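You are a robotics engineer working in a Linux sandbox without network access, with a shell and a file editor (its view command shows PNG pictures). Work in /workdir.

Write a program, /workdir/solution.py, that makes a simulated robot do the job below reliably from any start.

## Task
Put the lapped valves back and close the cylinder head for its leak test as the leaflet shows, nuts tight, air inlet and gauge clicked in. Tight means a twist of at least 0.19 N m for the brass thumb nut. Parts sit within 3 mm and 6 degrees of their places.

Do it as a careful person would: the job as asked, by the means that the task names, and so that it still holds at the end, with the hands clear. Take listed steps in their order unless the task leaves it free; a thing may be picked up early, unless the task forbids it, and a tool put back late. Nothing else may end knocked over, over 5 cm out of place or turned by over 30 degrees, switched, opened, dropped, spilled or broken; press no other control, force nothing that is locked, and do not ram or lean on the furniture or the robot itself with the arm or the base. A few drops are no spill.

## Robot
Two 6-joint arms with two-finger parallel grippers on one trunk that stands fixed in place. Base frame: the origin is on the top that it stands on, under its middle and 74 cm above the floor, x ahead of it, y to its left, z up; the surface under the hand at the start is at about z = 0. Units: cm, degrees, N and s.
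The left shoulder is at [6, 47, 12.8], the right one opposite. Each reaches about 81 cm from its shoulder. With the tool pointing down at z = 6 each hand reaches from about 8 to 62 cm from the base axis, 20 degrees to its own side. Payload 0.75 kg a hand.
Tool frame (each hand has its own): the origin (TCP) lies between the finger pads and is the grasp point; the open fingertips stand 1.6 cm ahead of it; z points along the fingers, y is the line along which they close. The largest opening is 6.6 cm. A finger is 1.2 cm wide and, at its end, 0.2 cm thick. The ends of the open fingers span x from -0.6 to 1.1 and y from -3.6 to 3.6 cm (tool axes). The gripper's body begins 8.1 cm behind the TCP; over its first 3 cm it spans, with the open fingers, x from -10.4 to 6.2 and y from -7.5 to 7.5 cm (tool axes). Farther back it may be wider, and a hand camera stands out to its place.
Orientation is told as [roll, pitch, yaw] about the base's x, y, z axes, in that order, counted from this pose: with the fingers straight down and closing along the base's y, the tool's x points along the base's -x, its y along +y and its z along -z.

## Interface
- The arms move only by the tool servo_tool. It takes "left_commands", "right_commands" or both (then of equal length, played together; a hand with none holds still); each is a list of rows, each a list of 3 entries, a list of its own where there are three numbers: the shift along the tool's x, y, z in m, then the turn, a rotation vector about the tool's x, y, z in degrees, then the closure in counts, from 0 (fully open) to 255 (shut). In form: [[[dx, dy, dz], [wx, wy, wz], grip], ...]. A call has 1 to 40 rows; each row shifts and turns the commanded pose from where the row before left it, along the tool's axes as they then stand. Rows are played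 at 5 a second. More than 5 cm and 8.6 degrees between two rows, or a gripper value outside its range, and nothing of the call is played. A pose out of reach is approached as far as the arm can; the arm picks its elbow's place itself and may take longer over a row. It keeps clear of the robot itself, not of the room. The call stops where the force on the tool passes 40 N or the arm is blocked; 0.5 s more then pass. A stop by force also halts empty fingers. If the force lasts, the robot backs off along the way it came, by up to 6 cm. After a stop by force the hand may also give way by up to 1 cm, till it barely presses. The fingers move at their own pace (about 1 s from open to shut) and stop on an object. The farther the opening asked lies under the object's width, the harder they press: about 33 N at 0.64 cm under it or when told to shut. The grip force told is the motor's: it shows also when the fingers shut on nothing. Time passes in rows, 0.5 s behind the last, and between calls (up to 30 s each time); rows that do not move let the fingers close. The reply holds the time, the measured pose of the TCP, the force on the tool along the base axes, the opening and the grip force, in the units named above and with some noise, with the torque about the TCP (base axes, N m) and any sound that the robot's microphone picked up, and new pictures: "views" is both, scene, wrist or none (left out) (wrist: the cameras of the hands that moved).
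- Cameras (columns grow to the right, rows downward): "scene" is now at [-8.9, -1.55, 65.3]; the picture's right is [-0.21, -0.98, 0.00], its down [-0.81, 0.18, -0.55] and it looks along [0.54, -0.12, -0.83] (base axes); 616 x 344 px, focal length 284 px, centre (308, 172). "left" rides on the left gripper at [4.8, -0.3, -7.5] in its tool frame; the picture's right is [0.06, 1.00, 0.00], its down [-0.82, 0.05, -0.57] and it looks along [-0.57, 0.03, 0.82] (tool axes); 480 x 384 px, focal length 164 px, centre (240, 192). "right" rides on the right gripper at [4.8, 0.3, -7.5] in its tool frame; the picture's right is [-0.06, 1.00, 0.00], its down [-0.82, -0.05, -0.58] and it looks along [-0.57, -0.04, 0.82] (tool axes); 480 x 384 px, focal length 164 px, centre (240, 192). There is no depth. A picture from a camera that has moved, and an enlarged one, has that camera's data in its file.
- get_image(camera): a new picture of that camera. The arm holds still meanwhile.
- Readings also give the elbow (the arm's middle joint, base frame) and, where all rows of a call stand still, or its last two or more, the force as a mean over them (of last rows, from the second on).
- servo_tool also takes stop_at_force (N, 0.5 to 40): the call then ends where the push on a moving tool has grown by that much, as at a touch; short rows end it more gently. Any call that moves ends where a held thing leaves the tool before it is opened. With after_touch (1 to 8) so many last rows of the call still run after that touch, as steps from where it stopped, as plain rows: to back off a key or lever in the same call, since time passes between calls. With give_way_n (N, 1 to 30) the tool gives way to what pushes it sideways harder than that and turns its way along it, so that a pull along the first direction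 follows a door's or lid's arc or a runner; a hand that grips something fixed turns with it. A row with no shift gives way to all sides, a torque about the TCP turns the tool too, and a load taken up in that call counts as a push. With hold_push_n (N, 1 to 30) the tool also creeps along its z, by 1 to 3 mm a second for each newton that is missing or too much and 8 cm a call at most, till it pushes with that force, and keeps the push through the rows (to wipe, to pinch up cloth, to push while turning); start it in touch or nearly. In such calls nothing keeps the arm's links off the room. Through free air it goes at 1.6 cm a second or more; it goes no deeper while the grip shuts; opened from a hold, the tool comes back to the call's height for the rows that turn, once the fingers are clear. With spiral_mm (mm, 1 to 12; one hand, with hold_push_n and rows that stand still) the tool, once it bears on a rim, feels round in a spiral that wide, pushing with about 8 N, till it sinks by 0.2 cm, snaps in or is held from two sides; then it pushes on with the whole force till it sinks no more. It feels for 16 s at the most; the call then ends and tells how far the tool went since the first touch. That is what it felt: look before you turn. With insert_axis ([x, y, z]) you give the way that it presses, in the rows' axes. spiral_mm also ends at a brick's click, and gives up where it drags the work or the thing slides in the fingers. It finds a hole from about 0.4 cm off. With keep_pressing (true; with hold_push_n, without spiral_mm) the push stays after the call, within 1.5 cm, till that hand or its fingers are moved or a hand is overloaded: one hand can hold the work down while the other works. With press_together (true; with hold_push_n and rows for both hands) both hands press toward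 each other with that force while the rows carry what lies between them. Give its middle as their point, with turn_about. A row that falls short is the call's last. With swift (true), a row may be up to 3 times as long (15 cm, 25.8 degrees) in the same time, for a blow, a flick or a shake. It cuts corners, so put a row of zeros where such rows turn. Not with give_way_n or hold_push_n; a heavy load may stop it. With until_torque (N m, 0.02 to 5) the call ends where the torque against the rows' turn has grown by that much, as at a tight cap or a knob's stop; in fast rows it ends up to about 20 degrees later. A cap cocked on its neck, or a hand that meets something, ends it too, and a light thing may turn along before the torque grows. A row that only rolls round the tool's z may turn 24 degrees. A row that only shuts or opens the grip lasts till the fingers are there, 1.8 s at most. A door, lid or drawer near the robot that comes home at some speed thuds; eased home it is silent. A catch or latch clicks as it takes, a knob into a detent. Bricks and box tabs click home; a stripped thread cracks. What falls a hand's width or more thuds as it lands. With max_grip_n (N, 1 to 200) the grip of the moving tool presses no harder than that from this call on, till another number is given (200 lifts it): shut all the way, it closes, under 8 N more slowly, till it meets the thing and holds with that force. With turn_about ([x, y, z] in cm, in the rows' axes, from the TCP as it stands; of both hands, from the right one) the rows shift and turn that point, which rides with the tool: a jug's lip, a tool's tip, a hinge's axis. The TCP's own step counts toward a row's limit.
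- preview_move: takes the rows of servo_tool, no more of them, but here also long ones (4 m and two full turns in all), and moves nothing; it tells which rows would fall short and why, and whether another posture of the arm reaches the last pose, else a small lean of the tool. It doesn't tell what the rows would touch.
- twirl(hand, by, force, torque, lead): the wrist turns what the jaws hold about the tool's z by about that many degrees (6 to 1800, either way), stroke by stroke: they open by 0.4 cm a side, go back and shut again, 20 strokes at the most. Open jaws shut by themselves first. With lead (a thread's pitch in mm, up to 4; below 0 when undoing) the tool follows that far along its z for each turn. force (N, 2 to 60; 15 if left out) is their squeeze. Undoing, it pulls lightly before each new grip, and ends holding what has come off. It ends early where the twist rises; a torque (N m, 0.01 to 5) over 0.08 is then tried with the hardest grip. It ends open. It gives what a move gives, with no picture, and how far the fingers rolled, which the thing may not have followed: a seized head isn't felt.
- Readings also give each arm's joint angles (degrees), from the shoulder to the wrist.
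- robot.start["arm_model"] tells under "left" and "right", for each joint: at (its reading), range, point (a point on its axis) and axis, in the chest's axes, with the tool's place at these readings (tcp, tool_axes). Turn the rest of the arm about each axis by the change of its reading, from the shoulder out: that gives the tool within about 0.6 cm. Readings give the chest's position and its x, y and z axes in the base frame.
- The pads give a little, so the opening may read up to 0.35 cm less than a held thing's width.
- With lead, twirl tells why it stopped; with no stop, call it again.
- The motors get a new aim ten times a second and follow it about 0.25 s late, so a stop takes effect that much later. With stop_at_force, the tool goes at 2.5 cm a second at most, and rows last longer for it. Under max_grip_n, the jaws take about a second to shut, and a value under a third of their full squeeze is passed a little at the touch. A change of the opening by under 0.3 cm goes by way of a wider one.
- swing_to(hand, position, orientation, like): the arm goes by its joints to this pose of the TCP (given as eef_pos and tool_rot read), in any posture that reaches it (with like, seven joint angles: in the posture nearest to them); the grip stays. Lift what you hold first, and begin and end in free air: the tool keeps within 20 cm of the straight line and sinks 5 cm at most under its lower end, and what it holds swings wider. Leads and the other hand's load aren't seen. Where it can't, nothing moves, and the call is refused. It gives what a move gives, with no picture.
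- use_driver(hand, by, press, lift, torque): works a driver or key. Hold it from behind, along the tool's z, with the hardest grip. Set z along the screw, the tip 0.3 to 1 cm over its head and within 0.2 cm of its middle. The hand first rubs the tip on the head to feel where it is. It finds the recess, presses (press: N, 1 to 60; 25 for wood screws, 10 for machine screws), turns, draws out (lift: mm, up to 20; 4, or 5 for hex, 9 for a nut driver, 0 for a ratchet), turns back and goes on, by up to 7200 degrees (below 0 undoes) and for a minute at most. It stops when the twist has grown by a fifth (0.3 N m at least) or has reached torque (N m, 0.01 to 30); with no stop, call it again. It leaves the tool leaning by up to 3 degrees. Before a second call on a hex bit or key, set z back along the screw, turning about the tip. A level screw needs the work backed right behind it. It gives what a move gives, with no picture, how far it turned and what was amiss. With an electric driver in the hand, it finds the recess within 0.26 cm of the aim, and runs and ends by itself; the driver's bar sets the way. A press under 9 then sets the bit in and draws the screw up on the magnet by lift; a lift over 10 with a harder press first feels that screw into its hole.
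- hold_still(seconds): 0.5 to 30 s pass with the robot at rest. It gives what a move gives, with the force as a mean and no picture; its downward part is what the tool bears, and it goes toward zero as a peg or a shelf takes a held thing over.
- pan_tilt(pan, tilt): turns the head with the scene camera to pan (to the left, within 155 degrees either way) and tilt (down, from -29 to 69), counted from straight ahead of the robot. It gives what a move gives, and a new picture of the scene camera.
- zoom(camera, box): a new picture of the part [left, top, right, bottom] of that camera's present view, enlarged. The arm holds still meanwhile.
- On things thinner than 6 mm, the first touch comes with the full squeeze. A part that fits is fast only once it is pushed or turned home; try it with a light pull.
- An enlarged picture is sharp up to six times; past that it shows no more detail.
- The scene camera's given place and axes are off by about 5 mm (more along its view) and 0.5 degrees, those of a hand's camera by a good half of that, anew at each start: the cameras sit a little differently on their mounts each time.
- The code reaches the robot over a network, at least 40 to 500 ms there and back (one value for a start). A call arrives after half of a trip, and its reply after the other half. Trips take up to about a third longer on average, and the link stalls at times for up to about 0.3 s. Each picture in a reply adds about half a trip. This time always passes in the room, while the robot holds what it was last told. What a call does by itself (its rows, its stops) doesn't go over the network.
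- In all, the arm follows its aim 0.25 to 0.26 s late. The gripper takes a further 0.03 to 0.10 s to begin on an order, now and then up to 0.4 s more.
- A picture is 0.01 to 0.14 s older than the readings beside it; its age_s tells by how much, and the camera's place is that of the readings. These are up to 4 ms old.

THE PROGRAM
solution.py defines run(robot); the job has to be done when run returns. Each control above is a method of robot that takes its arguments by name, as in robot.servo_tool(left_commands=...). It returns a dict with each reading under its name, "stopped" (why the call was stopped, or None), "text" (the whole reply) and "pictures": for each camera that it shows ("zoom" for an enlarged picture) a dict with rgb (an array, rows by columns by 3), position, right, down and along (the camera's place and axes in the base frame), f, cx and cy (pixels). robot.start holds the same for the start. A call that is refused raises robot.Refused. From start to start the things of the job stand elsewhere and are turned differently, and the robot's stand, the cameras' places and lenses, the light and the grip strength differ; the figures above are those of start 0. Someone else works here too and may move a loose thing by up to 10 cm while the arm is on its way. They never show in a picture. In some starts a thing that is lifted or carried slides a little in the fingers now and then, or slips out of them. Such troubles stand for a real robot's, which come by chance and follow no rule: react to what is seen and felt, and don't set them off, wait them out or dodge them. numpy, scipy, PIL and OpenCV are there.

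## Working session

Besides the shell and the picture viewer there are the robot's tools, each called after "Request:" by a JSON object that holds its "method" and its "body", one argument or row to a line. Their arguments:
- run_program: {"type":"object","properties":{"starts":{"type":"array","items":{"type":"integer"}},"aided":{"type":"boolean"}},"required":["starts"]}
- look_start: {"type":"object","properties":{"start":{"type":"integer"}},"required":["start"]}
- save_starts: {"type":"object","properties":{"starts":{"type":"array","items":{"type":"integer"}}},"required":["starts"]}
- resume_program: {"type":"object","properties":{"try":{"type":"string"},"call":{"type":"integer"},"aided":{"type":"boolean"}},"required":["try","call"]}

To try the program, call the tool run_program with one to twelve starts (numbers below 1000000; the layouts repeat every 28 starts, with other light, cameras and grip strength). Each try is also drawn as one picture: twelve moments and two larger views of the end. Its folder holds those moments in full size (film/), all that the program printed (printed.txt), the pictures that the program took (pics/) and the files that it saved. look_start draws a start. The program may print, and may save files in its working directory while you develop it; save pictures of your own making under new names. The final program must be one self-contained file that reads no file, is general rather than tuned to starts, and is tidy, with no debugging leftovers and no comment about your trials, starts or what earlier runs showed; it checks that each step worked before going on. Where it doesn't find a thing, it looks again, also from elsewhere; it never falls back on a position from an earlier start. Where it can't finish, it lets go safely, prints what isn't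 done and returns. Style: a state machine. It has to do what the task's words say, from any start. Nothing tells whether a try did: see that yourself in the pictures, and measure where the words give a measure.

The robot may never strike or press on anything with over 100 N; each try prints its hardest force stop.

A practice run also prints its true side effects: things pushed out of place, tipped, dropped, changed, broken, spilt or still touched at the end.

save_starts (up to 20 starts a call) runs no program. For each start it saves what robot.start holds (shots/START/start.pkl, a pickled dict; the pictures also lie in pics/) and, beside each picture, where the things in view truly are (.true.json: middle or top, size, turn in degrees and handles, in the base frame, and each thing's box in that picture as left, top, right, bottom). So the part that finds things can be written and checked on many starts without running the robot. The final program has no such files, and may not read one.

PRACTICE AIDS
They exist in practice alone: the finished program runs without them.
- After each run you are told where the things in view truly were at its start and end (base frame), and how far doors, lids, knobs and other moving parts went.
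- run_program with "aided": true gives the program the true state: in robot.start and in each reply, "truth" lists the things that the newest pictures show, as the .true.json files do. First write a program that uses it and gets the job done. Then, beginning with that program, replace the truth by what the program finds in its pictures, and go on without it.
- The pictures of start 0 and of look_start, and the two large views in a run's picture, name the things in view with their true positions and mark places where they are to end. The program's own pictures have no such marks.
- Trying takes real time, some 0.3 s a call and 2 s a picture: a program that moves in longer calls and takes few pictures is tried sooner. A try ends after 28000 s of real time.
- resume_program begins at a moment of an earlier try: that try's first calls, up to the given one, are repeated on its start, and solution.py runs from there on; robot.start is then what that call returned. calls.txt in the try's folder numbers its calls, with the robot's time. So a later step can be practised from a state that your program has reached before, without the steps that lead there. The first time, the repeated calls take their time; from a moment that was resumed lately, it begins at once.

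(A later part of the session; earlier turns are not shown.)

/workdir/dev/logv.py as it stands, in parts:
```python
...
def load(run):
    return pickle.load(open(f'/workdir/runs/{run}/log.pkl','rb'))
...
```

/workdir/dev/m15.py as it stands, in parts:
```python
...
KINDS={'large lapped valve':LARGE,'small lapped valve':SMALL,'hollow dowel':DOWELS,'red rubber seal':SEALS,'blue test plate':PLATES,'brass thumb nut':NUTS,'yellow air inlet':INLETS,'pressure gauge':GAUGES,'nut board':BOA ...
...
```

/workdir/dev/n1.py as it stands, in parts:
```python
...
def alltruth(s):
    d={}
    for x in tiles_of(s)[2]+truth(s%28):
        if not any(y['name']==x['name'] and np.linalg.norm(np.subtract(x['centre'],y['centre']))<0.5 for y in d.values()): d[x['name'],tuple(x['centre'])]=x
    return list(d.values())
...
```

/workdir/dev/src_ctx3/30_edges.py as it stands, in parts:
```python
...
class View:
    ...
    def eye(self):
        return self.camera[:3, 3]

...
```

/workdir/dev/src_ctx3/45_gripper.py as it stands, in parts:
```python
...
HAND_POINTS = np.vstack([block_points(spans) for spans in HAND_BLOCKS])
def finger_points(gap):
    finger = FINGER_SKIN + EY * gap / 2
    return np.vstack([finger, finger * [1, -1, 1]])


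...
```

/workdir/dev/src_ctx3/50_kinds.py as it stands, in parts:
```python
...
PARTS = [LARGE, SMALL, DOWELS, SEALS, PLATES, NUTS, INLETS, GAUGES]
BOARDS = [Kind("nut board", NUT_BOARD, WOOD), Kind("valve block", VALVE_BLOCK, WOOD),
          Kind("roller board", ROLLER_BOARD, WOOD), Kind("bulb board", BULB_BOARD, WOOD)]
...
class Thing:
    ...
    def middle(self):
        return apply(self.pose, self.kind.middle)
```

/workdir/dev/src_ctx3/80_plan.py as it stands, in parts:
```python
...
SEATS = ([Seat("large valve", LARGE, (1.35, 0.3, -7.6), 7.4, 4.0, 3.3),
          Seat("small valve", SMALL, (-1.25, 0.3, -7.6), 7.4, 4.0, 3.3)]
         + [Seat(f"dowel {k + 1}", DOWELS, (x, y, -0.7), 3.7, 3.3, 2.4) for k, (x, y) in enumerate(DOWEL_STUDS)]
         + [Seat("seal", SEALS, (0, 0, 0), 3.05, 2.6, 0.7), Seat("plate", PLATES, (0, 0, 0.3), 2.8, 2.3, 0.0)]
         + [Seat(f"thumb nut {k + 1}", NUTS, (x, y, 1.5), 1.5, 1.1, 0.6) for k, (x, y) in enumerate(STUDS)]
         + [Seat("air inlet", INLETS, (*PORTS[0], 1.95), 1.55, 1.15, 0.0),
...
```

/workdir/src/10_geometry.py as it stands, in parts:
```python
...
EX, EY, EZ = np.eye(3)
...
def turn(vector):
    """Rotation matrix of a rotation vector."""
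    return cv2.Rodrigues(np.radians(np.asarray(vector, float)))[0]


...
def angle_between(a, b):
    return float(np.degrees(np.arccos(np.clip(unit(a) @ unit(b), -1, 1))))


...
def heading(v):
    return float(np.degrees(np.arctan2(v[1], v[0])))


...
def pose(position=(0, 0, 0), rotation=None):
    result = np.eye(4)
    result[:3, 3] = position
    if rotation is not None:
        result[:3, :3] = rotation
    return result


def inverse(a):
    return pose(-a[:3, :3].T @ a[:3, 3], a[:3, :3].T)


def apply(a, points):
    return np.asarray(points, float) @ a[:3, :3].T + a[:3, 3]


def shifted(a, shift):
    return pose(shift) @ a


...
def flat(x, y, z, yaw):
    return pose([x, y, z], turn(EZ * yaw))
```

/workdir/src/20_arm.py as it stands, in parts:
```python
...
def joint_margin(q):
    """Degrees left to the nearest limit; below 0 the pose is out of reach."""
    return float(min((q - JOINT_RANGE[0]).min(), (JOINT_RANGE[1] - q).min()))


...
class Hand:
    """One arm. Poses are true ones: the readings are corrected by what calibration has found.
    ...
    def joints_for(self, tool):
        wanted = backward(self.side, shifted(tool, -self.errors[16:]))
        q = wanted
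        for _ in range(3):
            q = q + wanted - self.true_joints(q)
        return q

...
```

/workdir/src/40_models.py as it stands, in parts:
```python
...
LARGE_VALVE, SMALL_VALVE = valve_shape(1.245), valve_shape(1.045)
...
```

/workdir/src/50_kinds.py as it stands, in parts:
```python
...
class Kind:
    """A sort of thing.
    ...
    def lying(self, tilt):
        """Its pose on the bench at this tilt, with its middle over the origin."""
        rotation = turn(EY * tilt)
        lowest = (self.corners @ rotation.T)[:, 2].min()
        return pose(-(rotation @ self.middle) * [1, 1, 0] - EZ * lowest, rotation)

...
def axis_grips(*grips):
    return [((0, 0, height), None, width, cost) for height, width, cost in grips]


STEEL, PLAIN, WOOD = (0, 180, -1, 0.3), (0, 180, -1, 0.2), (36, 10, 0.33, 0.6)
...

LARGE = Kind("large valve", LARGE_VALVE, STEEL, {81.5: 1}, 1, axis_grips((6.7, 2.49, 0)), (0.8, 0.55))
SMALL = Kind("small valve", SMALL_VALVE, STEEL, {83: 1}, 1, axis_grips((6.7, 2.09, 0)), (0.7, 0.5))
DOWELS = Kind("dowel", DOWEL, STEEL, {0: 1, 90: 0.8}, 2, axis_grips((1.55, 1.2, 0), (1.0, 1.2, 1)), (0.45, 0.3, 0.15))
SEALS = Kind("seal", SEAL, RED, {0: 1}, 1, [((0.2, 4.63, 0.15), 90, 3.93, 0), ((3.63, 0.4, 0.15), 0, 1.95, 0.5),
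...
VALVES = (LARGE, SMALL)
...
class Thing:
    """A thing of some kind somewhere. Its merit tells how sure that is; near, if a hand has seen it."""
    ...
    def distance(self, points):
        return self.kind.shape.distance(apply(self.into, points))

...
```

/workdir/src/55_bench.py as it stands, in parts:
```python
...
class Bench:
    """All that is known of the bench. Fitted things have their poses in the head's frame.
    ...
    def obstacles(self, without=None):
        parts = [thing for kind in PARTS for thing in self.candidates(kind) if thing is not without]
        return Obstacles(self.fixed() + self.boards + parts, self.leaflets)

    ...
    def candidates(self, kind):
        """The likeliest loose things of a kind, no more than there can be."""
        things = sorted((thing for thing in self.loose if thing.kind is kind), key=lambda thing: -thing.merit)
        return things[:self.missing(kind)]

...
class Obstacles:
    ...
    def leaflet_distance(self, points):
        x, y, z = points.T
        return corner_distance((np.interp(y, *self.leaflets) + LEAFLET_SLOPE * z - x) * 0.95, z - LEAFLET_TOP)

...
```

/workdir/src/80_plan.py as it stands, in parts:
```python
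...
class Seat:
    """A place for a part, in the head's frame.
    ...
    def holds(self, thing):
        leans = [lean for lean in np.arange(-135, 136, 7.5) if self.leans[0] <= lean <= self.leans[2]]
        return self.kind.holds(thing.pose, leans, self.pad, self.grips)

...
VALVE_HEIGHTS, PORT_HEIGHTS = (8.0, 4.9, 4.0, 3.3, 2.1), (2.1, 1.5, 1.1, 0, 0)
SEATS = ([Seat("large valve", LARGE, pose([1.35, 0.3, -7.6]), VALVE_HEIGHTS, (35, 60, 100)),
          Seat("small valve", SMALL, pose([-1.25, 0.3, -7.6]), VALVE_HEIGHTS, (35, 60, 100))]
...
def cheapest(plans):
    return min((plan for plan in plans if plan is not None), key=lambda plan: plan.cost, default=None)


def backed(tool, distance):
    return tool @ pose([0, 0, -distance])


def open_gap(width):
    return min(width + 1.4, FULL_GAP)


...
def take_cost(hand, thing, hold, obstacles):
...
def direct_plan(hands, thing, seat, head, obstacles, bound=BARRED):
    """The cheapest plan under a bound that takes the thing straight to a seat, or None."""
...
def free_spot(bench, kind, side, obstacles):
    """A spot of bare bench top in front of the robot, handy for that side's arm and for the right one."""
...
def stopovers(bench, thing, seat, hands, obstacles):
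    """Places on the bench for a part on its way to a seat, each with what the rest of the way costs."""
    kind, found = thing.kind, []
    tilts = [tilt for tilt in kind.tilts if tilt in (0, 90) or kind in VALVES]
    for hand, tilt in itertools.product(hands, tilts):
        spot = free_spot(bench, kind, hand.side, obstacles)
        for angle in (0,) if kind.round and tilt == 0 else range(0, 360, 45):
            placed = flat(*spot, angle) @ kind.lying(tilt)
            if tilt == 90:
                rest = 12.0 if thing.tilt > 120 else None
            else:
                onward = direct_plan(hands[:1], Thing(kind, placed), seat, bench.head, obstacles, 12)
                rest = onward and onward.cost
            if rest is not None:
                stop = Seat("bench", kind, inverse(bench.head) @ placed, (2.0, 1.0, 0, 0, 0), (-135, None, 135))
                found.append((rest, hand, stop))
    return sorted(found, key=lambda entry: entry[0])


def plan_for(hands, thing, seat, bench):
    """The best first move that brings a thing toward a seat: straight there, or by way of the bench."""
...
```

```bash
cd /workdir/dev; timeout 560 python3 n1.py $(seq 32 55) 2>&1 | cut -c1-220
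```

```text
32 13s head y -26 leaf 53.1 boards 4
   ODD small lapped valve [19.4, -1.3, 1.0] tilt 76 as small valve tilt 84 z 0.7 0.43 | MISS gauge [16.3, -31.1] 0.9
33 13s head y -16 leaf 54.2 boards 4 | MISS gauge [38.3, -17.7] 1.0
34 14s head y -15 leaf 53.1 boards 4
35 13s head y -16 leaf 52.2 boards 3
   ODD large lapped valve [31.0, 8.3, 0.7] tilt 82 as large valve tilt 82 z 0.8 0.43 | MISS valve [40.9, -8.5] 1.0 | MISS inlet [41.7, -14.7] 1.0
   ODD pressure gauge [26.6, -25.4, 1.8] tilt 53 as gauge tilt 56 z 1.6 0.31
36 13s head y -10 leaf 53.4 boards 3 | MISS nut [38.9, -7.4] 1.0 | MISS inlet [38.7, -14.4] 1.0
   ODD pressure gauge [11.4, 1.6, 2.5] tilt 0 as gauge tilt 179 z 2.5 0.37
37 13s head y -16 leaf 53.5 boards 4
   ODD small lapped valve [10.2, -2.4, 0.6] tilt 83 as small valve tilt 83 z 0.7 0.44
38 13s head y -14 leaf 53.0 boards 3 | MISS dowel [40.9, -21.9] 1.0 | MISS gauge [36.7, -13.2] 1.0
39 14s head y -15 leaf 54.2 boards 4
   ODD large lapped valve [12.3, 9.5, 0.7] tilt 82 as small valve tilt 80 z 0.7 0.49
   ODD small lapped valve [12.4, -6.9, 0.6] tilt 83 as large valve tilt 80 z 0.8 0.47
40 13s head y -10 leaf 52.8 boards 1 | MISS valve [42.2, -11.9] 0.3 | MISS dowel [37.7, -12.8] 1.0
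41 13s head y -10 leaf 54.6 boards 3 | MISS valve [34.7, 1.4] 0.3
   ODD small lapped valve [7.1, 6.9, 0.6] tilt 83 as small valve tilt 82 z 0.7 0.39 | MISS dowel [38.6, -5.7] 1.0 | MISS inlet [40.0, -12.9] 1.0
   FALSE dowel [26.35 32.86  1.  ] tilt 0 0.43
42 14s head y -16 leaf 54.0 boards 4
   ODD large lapped valve [31.7, 15.7, 0.7] tilt 82 as large valve tilt 84 z 0.8 0.34
   ODD yellow air inlet [17.9, -10.3, 0.7] tilt 90 as air inlet tilt 87 z 0.7 0.38
43 13s head y -20 leaf 54.6 boards 4 | MISS valve [35.9, -12.0] 1.0
44 14s head y -25 leaf 54.2 boards 4 | MISS nut [38.0, -34.6] 1.0
45 14s head y -20 leaf 51.8 boards 4
46 14s head y -15 leaf 49.7 boards 4 | MISS nut [37.0, -11.9] 1.0
47 14s head y -15 leaf 53.3 boards 4
48 13s head y -16 leaf 52.5 boards 3
   ODD yellow air inlet [40.1, -9.4, 2.2] tilt 0 as air inlet tilt 0 z 2.2 0.40
49 13s head y -15 leaf 47.5 boards 3
   ODD brass thumb nut [19.8, -17.2, 1.6] tilt 0 as thumb nut tilt 0 z 1.6 0.34
50 13s head y -15 leaf 53.8 boards 4 | MISS valve [28.4, -23.3] 1.0 | MISS inlet [37.7, -19.1] 1.0
51 13s head y -15 leaf 54.2 boards 3
   ODD small lapped valve [42.9, -7.3, 0.6] tilt 83 as small valve tilt 84 z 0.7 0.40
   ODD blue test plate [45.5, -23.1, 1.4] tilt 0 as plate tilt 0 z 1.4 0.43 | MISS gauge [36.5, -11.9] 1.0
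52 13s head y -16 leaf 54.6 boards 4 | MISS inlet [19.4, -19.0] 0.3
53 13s head y -15 leaf 54.6 boards 4
   ODD small lapped valve [26.5, 5.1, 0.6] tilt 83 as small valve tilt 82 z 0.7 0.45 | MISS nut [39.9, -14.8] 1.0
54 13s head y -16 leaf 54.6 boards 3
   ODD hollow dowel [50.8, 15.2, 1.0] tilt 0 as dowel tilt 0 z 1.0 0.35 | MISS nut [42.8, -13.9] 0.9
   ODD pressure gauge [18.7, -8.9, 2.5] tilt 0 as gauge tilt 0 z 2.5 0.38
55 13s head y -15 leaf 54.0 boards 3 | MISS valve [42.3, -6.4] 0.3
```

```bash
cd /workdir/dev; cat > n2.py <<'E'
# offline planner on all layouts
from n1 import *
NAMES={k.name:k for k in PARTS+BOARDS}
def from_truth(x,off):
    k=KINDS[x['name']]; c=np.array(x['centre'])+off; R=turn(EZ*(x['yaw']+90))
    if k.round:
        R=np.eye(3)
        if x['tilt']>5: R=turn(EZ*(x['yaw']-90))@turn(EY*x['tilt'])
    return Thing(k,pose(c-R@k.middle,R))
def true_bench(s):
    H,leaf,things,doubt=pickle.load(open('/tmp/bench%d.pkl'%s,'rb'))
    b=Bench(); b.head=H; b.leaflets=leaf; f=[Thing(NAMES[n],p,m) for n,p,m in things]
    b.boards=[t for t in f if t.kind in BOARDS]; f=[t for t in f if t.kind in PARTS]
    off=np.r_[H[:2,3]-[28.3,round((H[1,3]+15.2)/5)*5-15.2],0]
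    for x in alltruth(s):
        if KINDS.get(x['name']) not in PARTS: continue
        t=from_truth(x,off)
        if x['tilt']>5 and x['tilt']<170:
            m=[u for u in f if np.linalg.norm(u.middle-t.middle)<1.5 and abs(u.tilt-t.tilt)<15]
            if m:
                R=turn(EZ*heading(m[0].pose[:3,2]))@turn(EY*x['tilt']); t=Thing(t.kind,pose(t.middle-R@t.kind.middle,R))
        b.loose.append(t)
    return b
class R0: start=pickle.load(open('/workdir/shots/0/start.pkl','rb'))
def work(s):
    cv2.setNumThreads(1)
    b=true_bench(s); hands=[Hand(R0,'right'),Hand(R0,'left')]; out='%d(y%.0f):'%(s,b.head[1,3]); T=time.time()
    for h in hands: h.errors[16:18]=b.head[:2,3]-[28.3,round((b.head[1,3]+15.2)/5)*5-15.2]
    for seat in SEATS:
        if not b.candidates(seat.kind): out+=' none:'+seat.name; b.fitted.append(Thing(seat.kind,seat.pose)); continue
        for k in range(4):
            t0=time.time(); p=cheapest(plan_for(hands,t,seat,b) for t in b.candidates(seat.kind)); dt=time.time()-t0
            if p is None:
                t=b.candidates(seat.kind)[0]; out+='\n   FAIL %s %s tilt %.0f %.0fs\n'%(seat.name,t.middle,t.tilt,dt); b.loose.remove(t); break
            odd=p.seat is not seat or p.cost>6 or p.hand.side=='left' or dt>8
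            if odd: out+='\n   %s %s tilt %.0f -> %s %s lean %.0f cost %.1f %.0fs'%(seat.name,p.thing.middle,p.thing.tilt,p.seat.name,p.hand.side,p.hold.lean,p.cost,dt)
            b.loose.remove(p.thing)
            if p.seat is seat: break
            b.loose.append(Thing(seat.kind,b.head@p.seat.pose))
        b.fitted.append(Thing(seat.kind,seat.pose))
    return out+' [%.0fs]'%(time.time()-T)
if __name__=='__main__':
    for o in Pool(2).imap(work,[int(a) for a in sys.argv[1:]] or range(28,56)): print(o,flush=True)
E
timeout 560 python3 n2.py 28 29 30 31 32 33 2>&1 | cut -c1-200
```

```text
28(y-15):
   thumb nut 4 [ 13.8  -36.43   1.6 ] tilt 0 -> bench right lean 15 cost 4.3 1s [15s]
29(y-15):
   large valve [11.47 10.36  1.2 ] tilt 88 -> large valve left lean 68 cost 3.9 1s
   small valve [45.67  3.26  0.6 ] tilt 83 -> small valve left lean 75 cost 8.4 17s [28s]
30(y-20): [9s]
31(y-35):
   large valve [16.94 -4.28  0.7 ] tilt 82 -> large valve right lean 82 cost 6.2 1s
   thumb nut 3 [ 39.14 -28.38   1.6 ] tilt 0 -> bench right lean 15 cost 4.2 2s none:thumb nut 4 [11s]
32(y-26):
   thumb nut 3 [ 30.8  -13.09   1.6 ] tilt 0 -> bench right lean 15 cost 4.2 3s
   thumb nut 4 [ 27.4  -36.29   1.6 ] tilt 0 -> bench right lean -15 cost 4.2 1s [21s]
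33(y-16):
   small valve [48.22  8.18  0.6 ] tilt 83 -> bench left lean 90 cost 11.0 15s [28s]
```

```bash
cd /workdir/dev; timeout 570 python3 n2.py $(seq 34 55) 2>&1 | cut -c1-200
```

```text
34(y-15):
   small valve [11.64 -1.86  0.6 ] tilt 83 -> small valve left lean 52 cost 6.1 2s
   thumb nut 4 [49.14 -5.96  1.6 ] tilt 0 -> bench right lean -15 cost 4.2 1s [21s]
35(y-16):
   large valve [30.78  7.87  0.7 ] tilt 82 -> large valve left lean 75 cost 4.6 1s
   thumb nut 4 [ 14.98 -28.03   1.6 ] tilt 180 -> bench right lean 128 cost 19.8 6s
   thumb nut 4 [  9.  -18.    1.2] tilt 90 -> bench right lean -60 cost 8.2 2s [37s]
36(y-10):
   large valve [23.24 21.14  0.7 ] tilt 82 -> large valve left lean 75 cost 5.0 2s
   FAIL small valve [14.84 -8.56  0.6 ] tilt 83 18s

   seal [40.74 12.34  1.4 ] tilt 0 -> seal left lean 15 cost 3.3 0s
   thumb nut 4 [38.24 -7.66  1.6 ] tilt 0 -> bench right lean 15 cost 4.5 2s
   FAIL air inlet [ 38.04 -14.66   0.7 ] tilt 90 3s
 [42s]
37(y-16): [10s]
38(y-14): [10s]
39(y-15):
   thumb nut 4 [ 51.5  -40.85   1.6 ] tilt 0 -> bench right lean -22 cost 4.4 1s [15s]
40(y-10):
   small valve [ 41.51 -12.     0.6 ] tilt 83 -> bench right lean 112 cost 10.5 17s
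   seal [39.41 14.5   1.4 ] tilt 0 -> seal left lean 15 cost 3.4 0s
   thumb nut 4 [46.71  4.3   1.6 ] tilt 0 -> bench right lean -30 cost 4.8 1s [32s]
41(y-10):
   FAIL large valve [36.03  1.77  1.6 ] tilt 97 29s

   small valve [8.43 7.27 0.6 ] tilt 83 -> small valve left lean 60 cost 6.1 1s
   dowel 2 [39.93 -5.33  1.  ] tilt 0 -> dowel 2 left lean 30 cost 4.4 3s
   seal [40.23 15.77  1.4 ] tilt 0 -> seal left lean 15 cost 3.5 0s
   thumb nut 3 [26.03  2.47  1.6 ] tilt 0 -> bench right lean 8 cost 4.2 2s
   thumb nut 4 [ 10.73 -35.03   1.2 ] tilt 90 -> bench right lean -60 cost 5.6 1s [48s]
42(y-16):
   large valve [30.94 15.32  0.7 ] tilt 82 -> large valve left lean 68 cost 5.5 1s
   small valve [ 12.64 -15.88   0.6 ] tilt 83 -> bench right lean 98 cost 8.4 20s
   FAIL air inlet [ 17.14 -10.68   0.7 ] tilt 90 2s
 [30s]
43(y-20):
   FAIL small valve [ 36.39 -11.94   1.4 ] tilt 97 21s
 [30s]
44(y-25):
   large valve [13.45 -5.04  0.7 ] tilt 82 -> bench right lean 82 cost 6.6 20s
   FAIL small valve [29.75  6.36  0.6 ] tilt 83 22s
 [52s]
45(y-20):
   large valve [49.42 10.57  0.7 ] tilt 82 -> bench left lean -105 cost 10.0 17s [30s]
46(y-15):
   FAIL small valve [39.93 -4.62  0.6 ] tilt 83 20s

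   FAIL thumb nut 4 [ 36.63 -12.02   1.6 ] tilt 0 2s
 [41s]
47(y-15): [13s]
48(y-16):
   large valve [18.69  8.82  1.2 ] tilt 88 -> large valve left lean 68 cost 3.9 2s
   thumb nut 4 [ 33.19 -25.08   1.6 ] tilt 0 -> bench right lean -15 cost 4.3 2s [16s]
49(y-15):
   large valve [8.03 7.5  0.7 ] tilt 82 -> bench right lean 105 cost 8.4 19s
   small valve [ 9.53 -7.8   0.6 ] tilt 83 -> small valve right lean 90 cost 6.9 1s
   thumb nut 4 [ 19.33 -16.8    1.6 ] tilt 0 -> bench right lean 30 cost 6.7 3s [41s]
50(y-15):
   FAIL small valve [ 28.04 -23.38   1.4 ] tilt 97 19s
 [36s]
51(y-15):
   large valve [33.72 -0.71  0.7 ] tilt 82 -> large valve left lean 68 cost 4.4 2s
   small valve [42.82 -7.51  0.6 ] tilt 83 -> small valve left lean 52 cost 6.0 2s
   thumb nut 4 [ 31.72 -25.01   1.6 ] tilt 0 -> bench right lean -15 cost 4.3 1s [18s]
52(y-16):
   small valve [33.28 16.35  0.6 ] tilt 83 -> small valve left lean 75 cost 7.9 1s
   thumb nut 4 [ 51.48 -14.45   1.6 ] tilt 0 -> bench right lean 8 cost 4.4 1s [15s]
53(y-15):
   large valve [ 15.61 -10.98   0.7 ] tilt 82 -> large valve right lean 82 cost 6.4 0s
   small valve [27.01  5.32  0.6 ] tilt 83 -> small valve left lean 52 cost 6.4 2s
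   thumb nut 4 [ 40.41 -14.58   1.6 ] tilt 0 -> bench right lean 15 cost 4.3 1s [16s]
54(y-16):
   large valve [46.94 -4.51  0.7 ] tilt 82 -> bench right lean 98 cost 7.6 17s
   small valve [40.84 -2.41  0.6 ] tilt 83 -> bench right lean 90 cost 9.2 15s
   dowel 2 [50.94 14.19  1.  ] tilt 0 -> dowel 2 left lean 30 cost 4.1 1s [42s]
55(y-15):
   small valve [ 48.87 -18.75   0.6 ] tilt 83 -> small valve right lean 90 cost 7.6 0s [10s]
```

```bash
cd /workdir/dev; cat > n3.py <<'E'
from n2 import *
def why(s,xy,upto):
    b=true_bench(s); hands=[Hand(R0,'right'),Hand(R0,'left')]
    for h in hands: h.errors[16:18]=b.head[:2,3]-[28.3,round((b.head[1,3]+15.2)/5)*5-15.2]
    t=min(b.loose,key=lambda t:np.linalg.norm(t.middle[:2]-xy))
    for seat in SEATS[:upto]:
        c=[u for u in b.candidates(seat.kind) if u is not t]
        if c: b.loose.remove(c[0])
        b.fitted.append(Thing(seat.kind,seat.pose))
    seat=SEATS[upto]; ob=b.obstacles(t)
    print(s,t.kind.name,'head frame',apply(inverse(b.head),t.middle),'axis',t.pose[:3,2],'near',[(u.kind.name,round(u.distance(apply(t.pose,t.kind.skin)).min(),1)) for u in ob.things if u.distance(apply(t.pose,t.kind.skin)).min()<4])
    stop=Seat("bench",t.kind,pose(),(2,1,0,0,0),(-135,None,135))
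    for h in hands:
        r=sorted(((take_cost(h,t,hold,ob),hold.lean,hold.style[2],hold.centre[2],angle_between((t.pose@hold.tool)[:3,2],-EZ)) for hold in stop.holds(t)))
        print('  ',h.side,sum(x[0]<50 for x in r),'of',len(r),np.array(r[:2]).round(1).tolist())
    print('   stop',[(round(r,1),h.side,int(heading((b.head@st.pose)[:3,2])),(b.head@st.pose)[:2,3].round()) for r,h,st in stopovers(b,t,seat,hands,ob)][:4])
for a in [(36,(14.84,-8.56),1),(44,(29.75,6.36),1),(46,(39.93,-4.62),1),(46,(36.63,-12.02),9),(36,(38,-14.66),10),(42,(17.1,-10.7),10),(41,(36,1.8),0),(43,(36.4,-11.9),1),(50,(28,-23.4),1)]: why(*a)
E
timeout 570 python3 n3.py 2>&1 | cut -c1-260
```

```text
36 small valve head frame [-12.82   1.76  -9.6 ] axis [ 0.06 -0.99  0.12] near [('dowel', np.float64(2.7))]
   right 0 of 284 [[51.0, 82.5, 0.5, 6.7, 14.9], [51.4, 90.0, 0.5, 6.7, 16.5]]
   left 0 of 284 [[51.6, -90.0, 0.5, 6.7, 16.5], [52.2, -97.5, 0.5, 6.7, 20.8]]
   stop [(np.float64(2.2), 'right', -90, array([ 9., -9.])), (np.float64(2.3), 'left', -45, array([10., 13.])), (np.float64(2.3), 'right', -135, array([ 11., -10.])), (np.float64(2.3), 'right', -45, array([  7., -10.]))]
44 small valve head frame [ 0.86 31.7  -9.6 ] axis [-0.63 -0.77  0.12] near [('valve block', np.float64(0.5)), ('bulb board', np.float64(0.8))]
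   right 0 of 284 [[53.2, -52.5, 0.5, 6.7, 33.4], [53.2, -52.5, 0.7, 6.7, 33.4]]
   left 0 of 284 [[55.1, -127.5, 0.5, 6.7, 52.6], [55.2, -97.5, 0.5, 6.7, 33.2]]
   stop [(np.float64(2.3), 'left', -90, array([13.,  3.])), (np.float64(2.4), 'right', -90, array([ 9., -9.])), (np.float64(2.5), 'right', -135, array([ 11., -10.])), (np.float64(2.5), 'left', -45, array([11.,  2.]))]
46 small valve head frame [12.11 10.58 -9.6 ] axis [-0.8   0.59  0.12] near [('cylinder head', np.float64(1.3)), ('dowel', np.float64(3.3))]
   right 0 of 284 [[52.2, 105.0, 0.5, 6.7, 22.0], [52.8, 105.0, 0.7, 6.7, 22.0]]
   left 0 of 284 [[51.0, -82.5, 0.5, 6.7, 14.9], [51.0, 82.5, 0.5, 6.7, 14.9]]
   stop [(np.float64(2.1), 'right', -90, array([  9., -12.])), (np.float64(2.2), 'left', -45, array([10., 13.])), (np.float64(2.2), 'right', -135, array([ 11., -13.])), (np.float64(2.3), 'right', -45, array([  7., -13.]))]
46 thumb nut head frame [ 8.73  3.21 -8.6 ] axis [0. 0. 1.] near [('cylinder head', np.float64(0.4))]
   right 0 of 1440 [[50.0, -52.5, 0.3, 0.9, 52.5], [50.0, -52.5, 0.3, 0.9, 52.5]]
   left 0 of 1440 [[50.0, -52.5, 0.3, 0.9, 52.5], [50.0, -52.5, 0.3, 0.9, 52.5]]
   stop [(np.float64(0.0), 'left', 62, array([14.,  4.])), (np.float64(0.0), 'right', 62, array([  9., -18.]))]
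36 air inlet head frame [10.44 -4.09 -9.5 ] axis [-1.    0.03  0.  ] near [('cylinder head', np.float64(0.8))]
   right 5 of 408 [[1.5, 112.5, 0.2, 2.4, 22.5], [2.3, 112.5, 0.4, 2.4, 22.5]]
   left 0 of 408 [[56.2, 45.0, 0.2, 2.4, 46.9], [56.3, -45.0, 0.2, 2.4, 46.9]]
   stop [(np.float64(0.9), 'left', 71, array([12., 10.])), (np.float64(0.9), 'right', 71, array([  9., -19.]))]
42 air inlet head frame [-10.44   4.82  -9.5 ] axis [ 1.   -0.05  0.  ] near [('cylinder head', np.float64(0.8))]
   right 11 of 408 [[1.5, 105.0, 0.2, 2.4, 15.0], [1.6, 112.5, 0.2, 2.4, 22.5]]
   left 11 of 408 [[1.8, 105.0, 0.2, 2.4, 15.0], [1.8, 112.5, 0.2, 2.4, 22.5]]
   stop [(np.float64(0.7), 'left', 107, array([12.,  0.])), (np.float64(0.9), 'right', 107, array([  9., -12.]))]
41 large valve head frame [ 6.37 11.62 -8.6 ] axis [ 0.77 -0.62 -0.12] near [('cylinder head', np.float64(0.3)), ('valve block', np.float64(2.8)), ('dowel', np.float64(3.9))]
   right 0 of 252 [[54.2, -135.0, 0.8, 6.7, 38.0], [54.6, 67.5, 0.6, 6.7, 29.5]]
   left 0 of 252 [[53.4, 120.0, 0.6, 6.7, 27.0], [53.4, 120.0, 0.8, 6.7, 27.0]]
   stop [(np.float64(1.7), 'right', -90, array([  9., -10.])), (np.float64(1.7), 'left', -90, array([  9., -10.])), (np.float64(1.8), 'right', -135, array([ 11., -11.])), (np.float64(1.8), 'left', -135, array([ 11., -11.]))]
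43 small valve head frame [ 7.6  8.2 -8.8] axis [ 0.92 -0.37 -0.12] near [('cylinder head', np.float64(-0.3)), ('thumb nut', np.float64(3.0))]
   right 0 of 252 [[51.0, 97.5, 0.5, 6.7, 14.9], [51.0, -97.5, 0.5, 6.7, 14.9]]
   left 0 of 252 [[53.4, -135.0, 0.5, 6.7, 38.0], [53.6, -120.0, 0.7, 6.7, 27.0]]
   stop [(np.float64(2.2), 'left', -90, array([14.,  3.])), (np.float64(2.2), 'right', -90, array([12., -3.])), (np.float64(2.3), 'right', -135, array([14., -4.])), (np.float64(2.3), 'left', -45, array([11.,  2.]))]
50 small valve head frame [ 0.04 -8.1  -8.8 ] axis [ 0.7  -0.7  -0.12] near [('cylinder head', np.float64(-0.9)), ('nut board', np.float64(1.2))]
   right 0 of 252 [[51.4, 82.5, 0.5, 6.7, 14.5], [51.7, -75.0, 0.7, 6.7, 22.0]]
   left 0 of 252 [[61.7, -105.0, 0.5, 6.7, 8.0], [61.7, 105.0, 0.5, 6.7, 8.0]]
   stop [(np.float64(2.1), 'right', -90, array([  9., -13.])), (np.float64(2.2), 'left', -45, array([10.,  7.])), (np.float64(2.3), 'right', -135, array([ 11., -14.])), (np.float64(2.3), 'right', -45, array([  7., -14.]))]
```

```bash
cd /workdir; ls /tmp/bench*.pkl | wc -l; python3 - <<'E'
def sub(f,a,b,n=1):
    s=open(f).read(); assert a in s,(f,a); open(f,'w').write(s.replace(a,b,n))
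f='src/50_kinds.py'
sub(f,'''LARGE = Kind("large valve", LARGE_VALVE, STEEL, {81.5: 1}, 1, axis_grips((6.7, 2.49, 0)), (0.8, 0.55))
SMALL = Kind("small valve", SMALL_VALVE, STEEL, {83: 1}, 1, axis_grips((6.7, 2.09, 0)), (0.7, 0.5))
''','''STEM_GRIPS = axis_grips((4.4, 0.49, 0.8), (2.9, 0.49, 1.6), (1.4, 0.49, 2.4))
LARGE = Kind("large valve", LARGE_VALVE, STEEL, {81.5: 1}, 1, axis_grips((6.7, 2.49, 0)) + STEM_GRIPS, (0.8, 0.55, 0.3))
SMALL = Kind("small valve", SMALL_VALVE, STEEL, {83: 1}, 1, axis_grips((6.7, 2.09, 0)) + STEM_GRIPS, (0.7, 0.5, 0.3))
''')
f='src/80_plan.py'
sub(f,'VALVE_HEIGHTS, (35, 60, 100))','VALVE_HEIGHTS, (35, 60, 100), grips=1)',2)
sub(f,'''    tilts = [tilt for tilt in kind.tilts if tilt in (0, 90) or kind in VALVES]
    for hand, tilt in itertools.product(hands, tilts):
        spot = free_spot(bench, kind, hand.side, obstacles)
        for angle in (0,) if kind.round and tilt == 0 else range(0, 360, 45):
            placed = flat(*spot, angle) @ kind.lying(tilt)
            if tilt == 90:
                rest = 12.0 if thing.tilt > 120 else None
            else:
                onward = direct_plan(hands[:1], Thing(kind, placed), seat, bench.head, obstacles, 12)
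                rest = onward and onward.cost
''','''    tilts = [tilt for tilt in kind.tilts if kind in VALVES or tilt == 0 or tilt == 90 and thing.tilt > 45]
    for hand, tilt in itertools.product(hands, tilts):
        spot = free_spot(bench, kind, hand.side, obstacles)
        for angle in (0,) if kind.round and tilt == 0 else range(-135, -44, 45) if kind.round else range(0, 360, 45):
            placed = flat(*spot, angle) @ kind.lying(tilt)
            onward = direct_plan(hands[:1], Thing(kind, placed), seat, bench.head, obstacles, 12)
            helps = tilt == 90 and (thing.tilt > 120 or np.linalg.norm(thing.middle - spot) > 6)
            rest = onward.cost if onward else 12 if helps else None
''')
E
cd dev; cat > n4.py <<'E'
from n2 import *
def culprit(h,t,hold,ob):
    tool=t.pose@hold.tool; gap=open_gap(hold.width); res=[]
    for k,(T,g) in enumerate([(tool,gap),(backed(tool,1.5),gap),(backed(tool,3.5),gap),(backed(tool,6),6.6),(shifted(tool,2*EZ),hold.width)]):
        q=h.joints_for(T)
        if joint_margin(q)<3: return (-9,k,'reach',q.round())
        P=np.vstack([finger_points(g),HAND_POINTS]); pads=np.r_[np.zeros(len(P)-len(HAND_POINTS)),np.full(len(HAND_POINTS),.4)]; W=apply(T,P)
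        for name,d in [(u.kind.name,u.distance(W)) for u in ob.things+ROBOT_FEET]+[('floor',W[:,2]+.1),('leaf',ob.leaflet_distance(W))]:
            d=d-pads; i=d.argmin(); res.append((round(d[i],2),k,name,P[i].round(1)))
    return min(res,key=lambda r:r[0])
def why(s,xy,upto):
    b=true_bench(s); hands=[Hand(R0,'right'),Hand(R0,'left')]
    for h in hands: h.errors[16:18]=b.head[:2,3]-[28.3,round((b.head[1,3]+15.2)/5)*5-15.2]
    t=min(b.loose,key=lambda t:np.linalg.norm(t.middle[:2]-xy))
    for seat in SEATS[:upto]:
        c=[u for u in b.candidates(seat.kind) if u is not t]
        if c: b.loose.remove(c[0])
        b.fitted.append(Thing(seat.kind,seat.pose))
    seat=SEATS[upto]; ob=b.obstacles(t)
    print(s,t.kind.name,'head frame',apply(inverse(b.head),t.middle),'axis',t.pose[:3,2])
    stop=Seat("bench",t.kind,pose(),(2,1,0,0,0),(-135,None,135))
    r=[]
    for h in hands:
        for hold in stop.holds(t):
            c=take_cost(h,t,hold,ob)
            if c!=50: r.append((c+hold.cost*(c<50),h,hold))
    r.sort(key=lambda x:x[0]); print('  ',sum(x[0]<50 for x in r),'of',len(r))
    for c,h,hold in r[:2]: print('   %.1f'%c,h.side,hold.lean,hold.centre[2],hold.style[2],culprit(h,t,hold,ob))
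if __name__=='__main__':
  for a in [(36,(14.84,-8.56),1),(44,(29.75,6.36),1),(46,(39.93,-4.62),1),(46,(36.63,-12.02),9),(41,(36,1.8),0),(43,(36.4,-11.9),1),(50,(28,-23.4),1)]: why(*a)
E
timeout 570 python3 n4.py 2>&1 | cut -c1-200
```

```text
28
36 small valve head frame [-12.82   1.76  -9.6 ] axis [ 0.06 -0.99  0.12]
   11 of 3086
   3.0 right 82.5 6.7 0.3 (np.float64(0.3), 0, 'floor', array([0.9, 2. , 1.6]))
   3.2 right 90.0 6.7 0.3 (np.float64(0.25), 0, 'floor', array([-0.2,  2. ,  1.6]))
44 small valve head frame [ 0.86 31.7  -9.6 ] axis [-0.63 -0.77  0.12]
   83 of 3086
   2.6 left -82.5 4.4 0.3 (np.float64(0.52), 0, 'floor', array([-0.2,  0.9,  1.6]))
   2.8 right 82.5 4.4 0.3 (np.float64(0.5), 0, 'valve block', array([ 1.7, -2.3, -1.2]))
46 small valve head frame [12.11 10.58 -9.6 ] axis [-0.8   0.59  0.12]
   25 of 3086
   3.1 left 82.5 6.7 0.3 (np.float64(0.3), 0, 'floor', array([0.9, 2. , 1.6]))
   3.2 right 97.5 4.4 0.3 (np.float64(0.42), 0, 'floor', array([-0.2,  0.9,  1.6]))
46 thumb nut head frame [ 8.73  3.21 -8.6 ] axis [0. 0. 1.]
   0 of 1440
   50.8 right 15.0 2.6 0.55 (np.float64(-0.44), 4, 'cylinder head', array([ 1.8, -1.2, -1.6]))
   51.0 right 15.0 2.6 0.3 (np.float64(-0.48), 4, 'cylinder head', array([ 1.8, -1.2, -1.6]))
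41 large valve head frame [ 6.37 11.62 -8.6 ] axis [ 0.77 -0.62 -0.12]
   115 of 2866
   2.9 left -105.0 1.4 0.8 (np.float64(0.7), 0, 'cylinder head', array([-0.2, -1.2,  1.6]))
   3.0 left -112.5 1.4 0.8 (np.float64(0.7), 0, 'cylinder head', array([-0.2, -1.2,  1.6]))
43 small valve head frame [ 7.6  8.2 -8.8] axis [ 0.92 -0.37 -0.12]
   18 of 2928
   3.1 right -97.5 6.7 0.3 (np.float64(0.29), 0, 'floor', array([0.9, 2. , 1.6]))
   3.2 right 97.5 6.7 0.3 (np.float64(0.29), 0, 'floor', array([-0.2, -2. ,  1.6]))
50 small valve head frame [ 0.04 -8.1  -8.8 ] axis [ 0.7  -0.7  -0.12]
   18 of 2928
   4.5 right -82.5 4.4 0.3 (np.float64(0.16), 0, 'cylinder head', array([0.5, 0.9, 1.6]))
   4.6 right -75.0 4.4 0.3 (np.float64(0.18), 0, 'cylinder head', array([0.2, 1.2, 1.6]))
```

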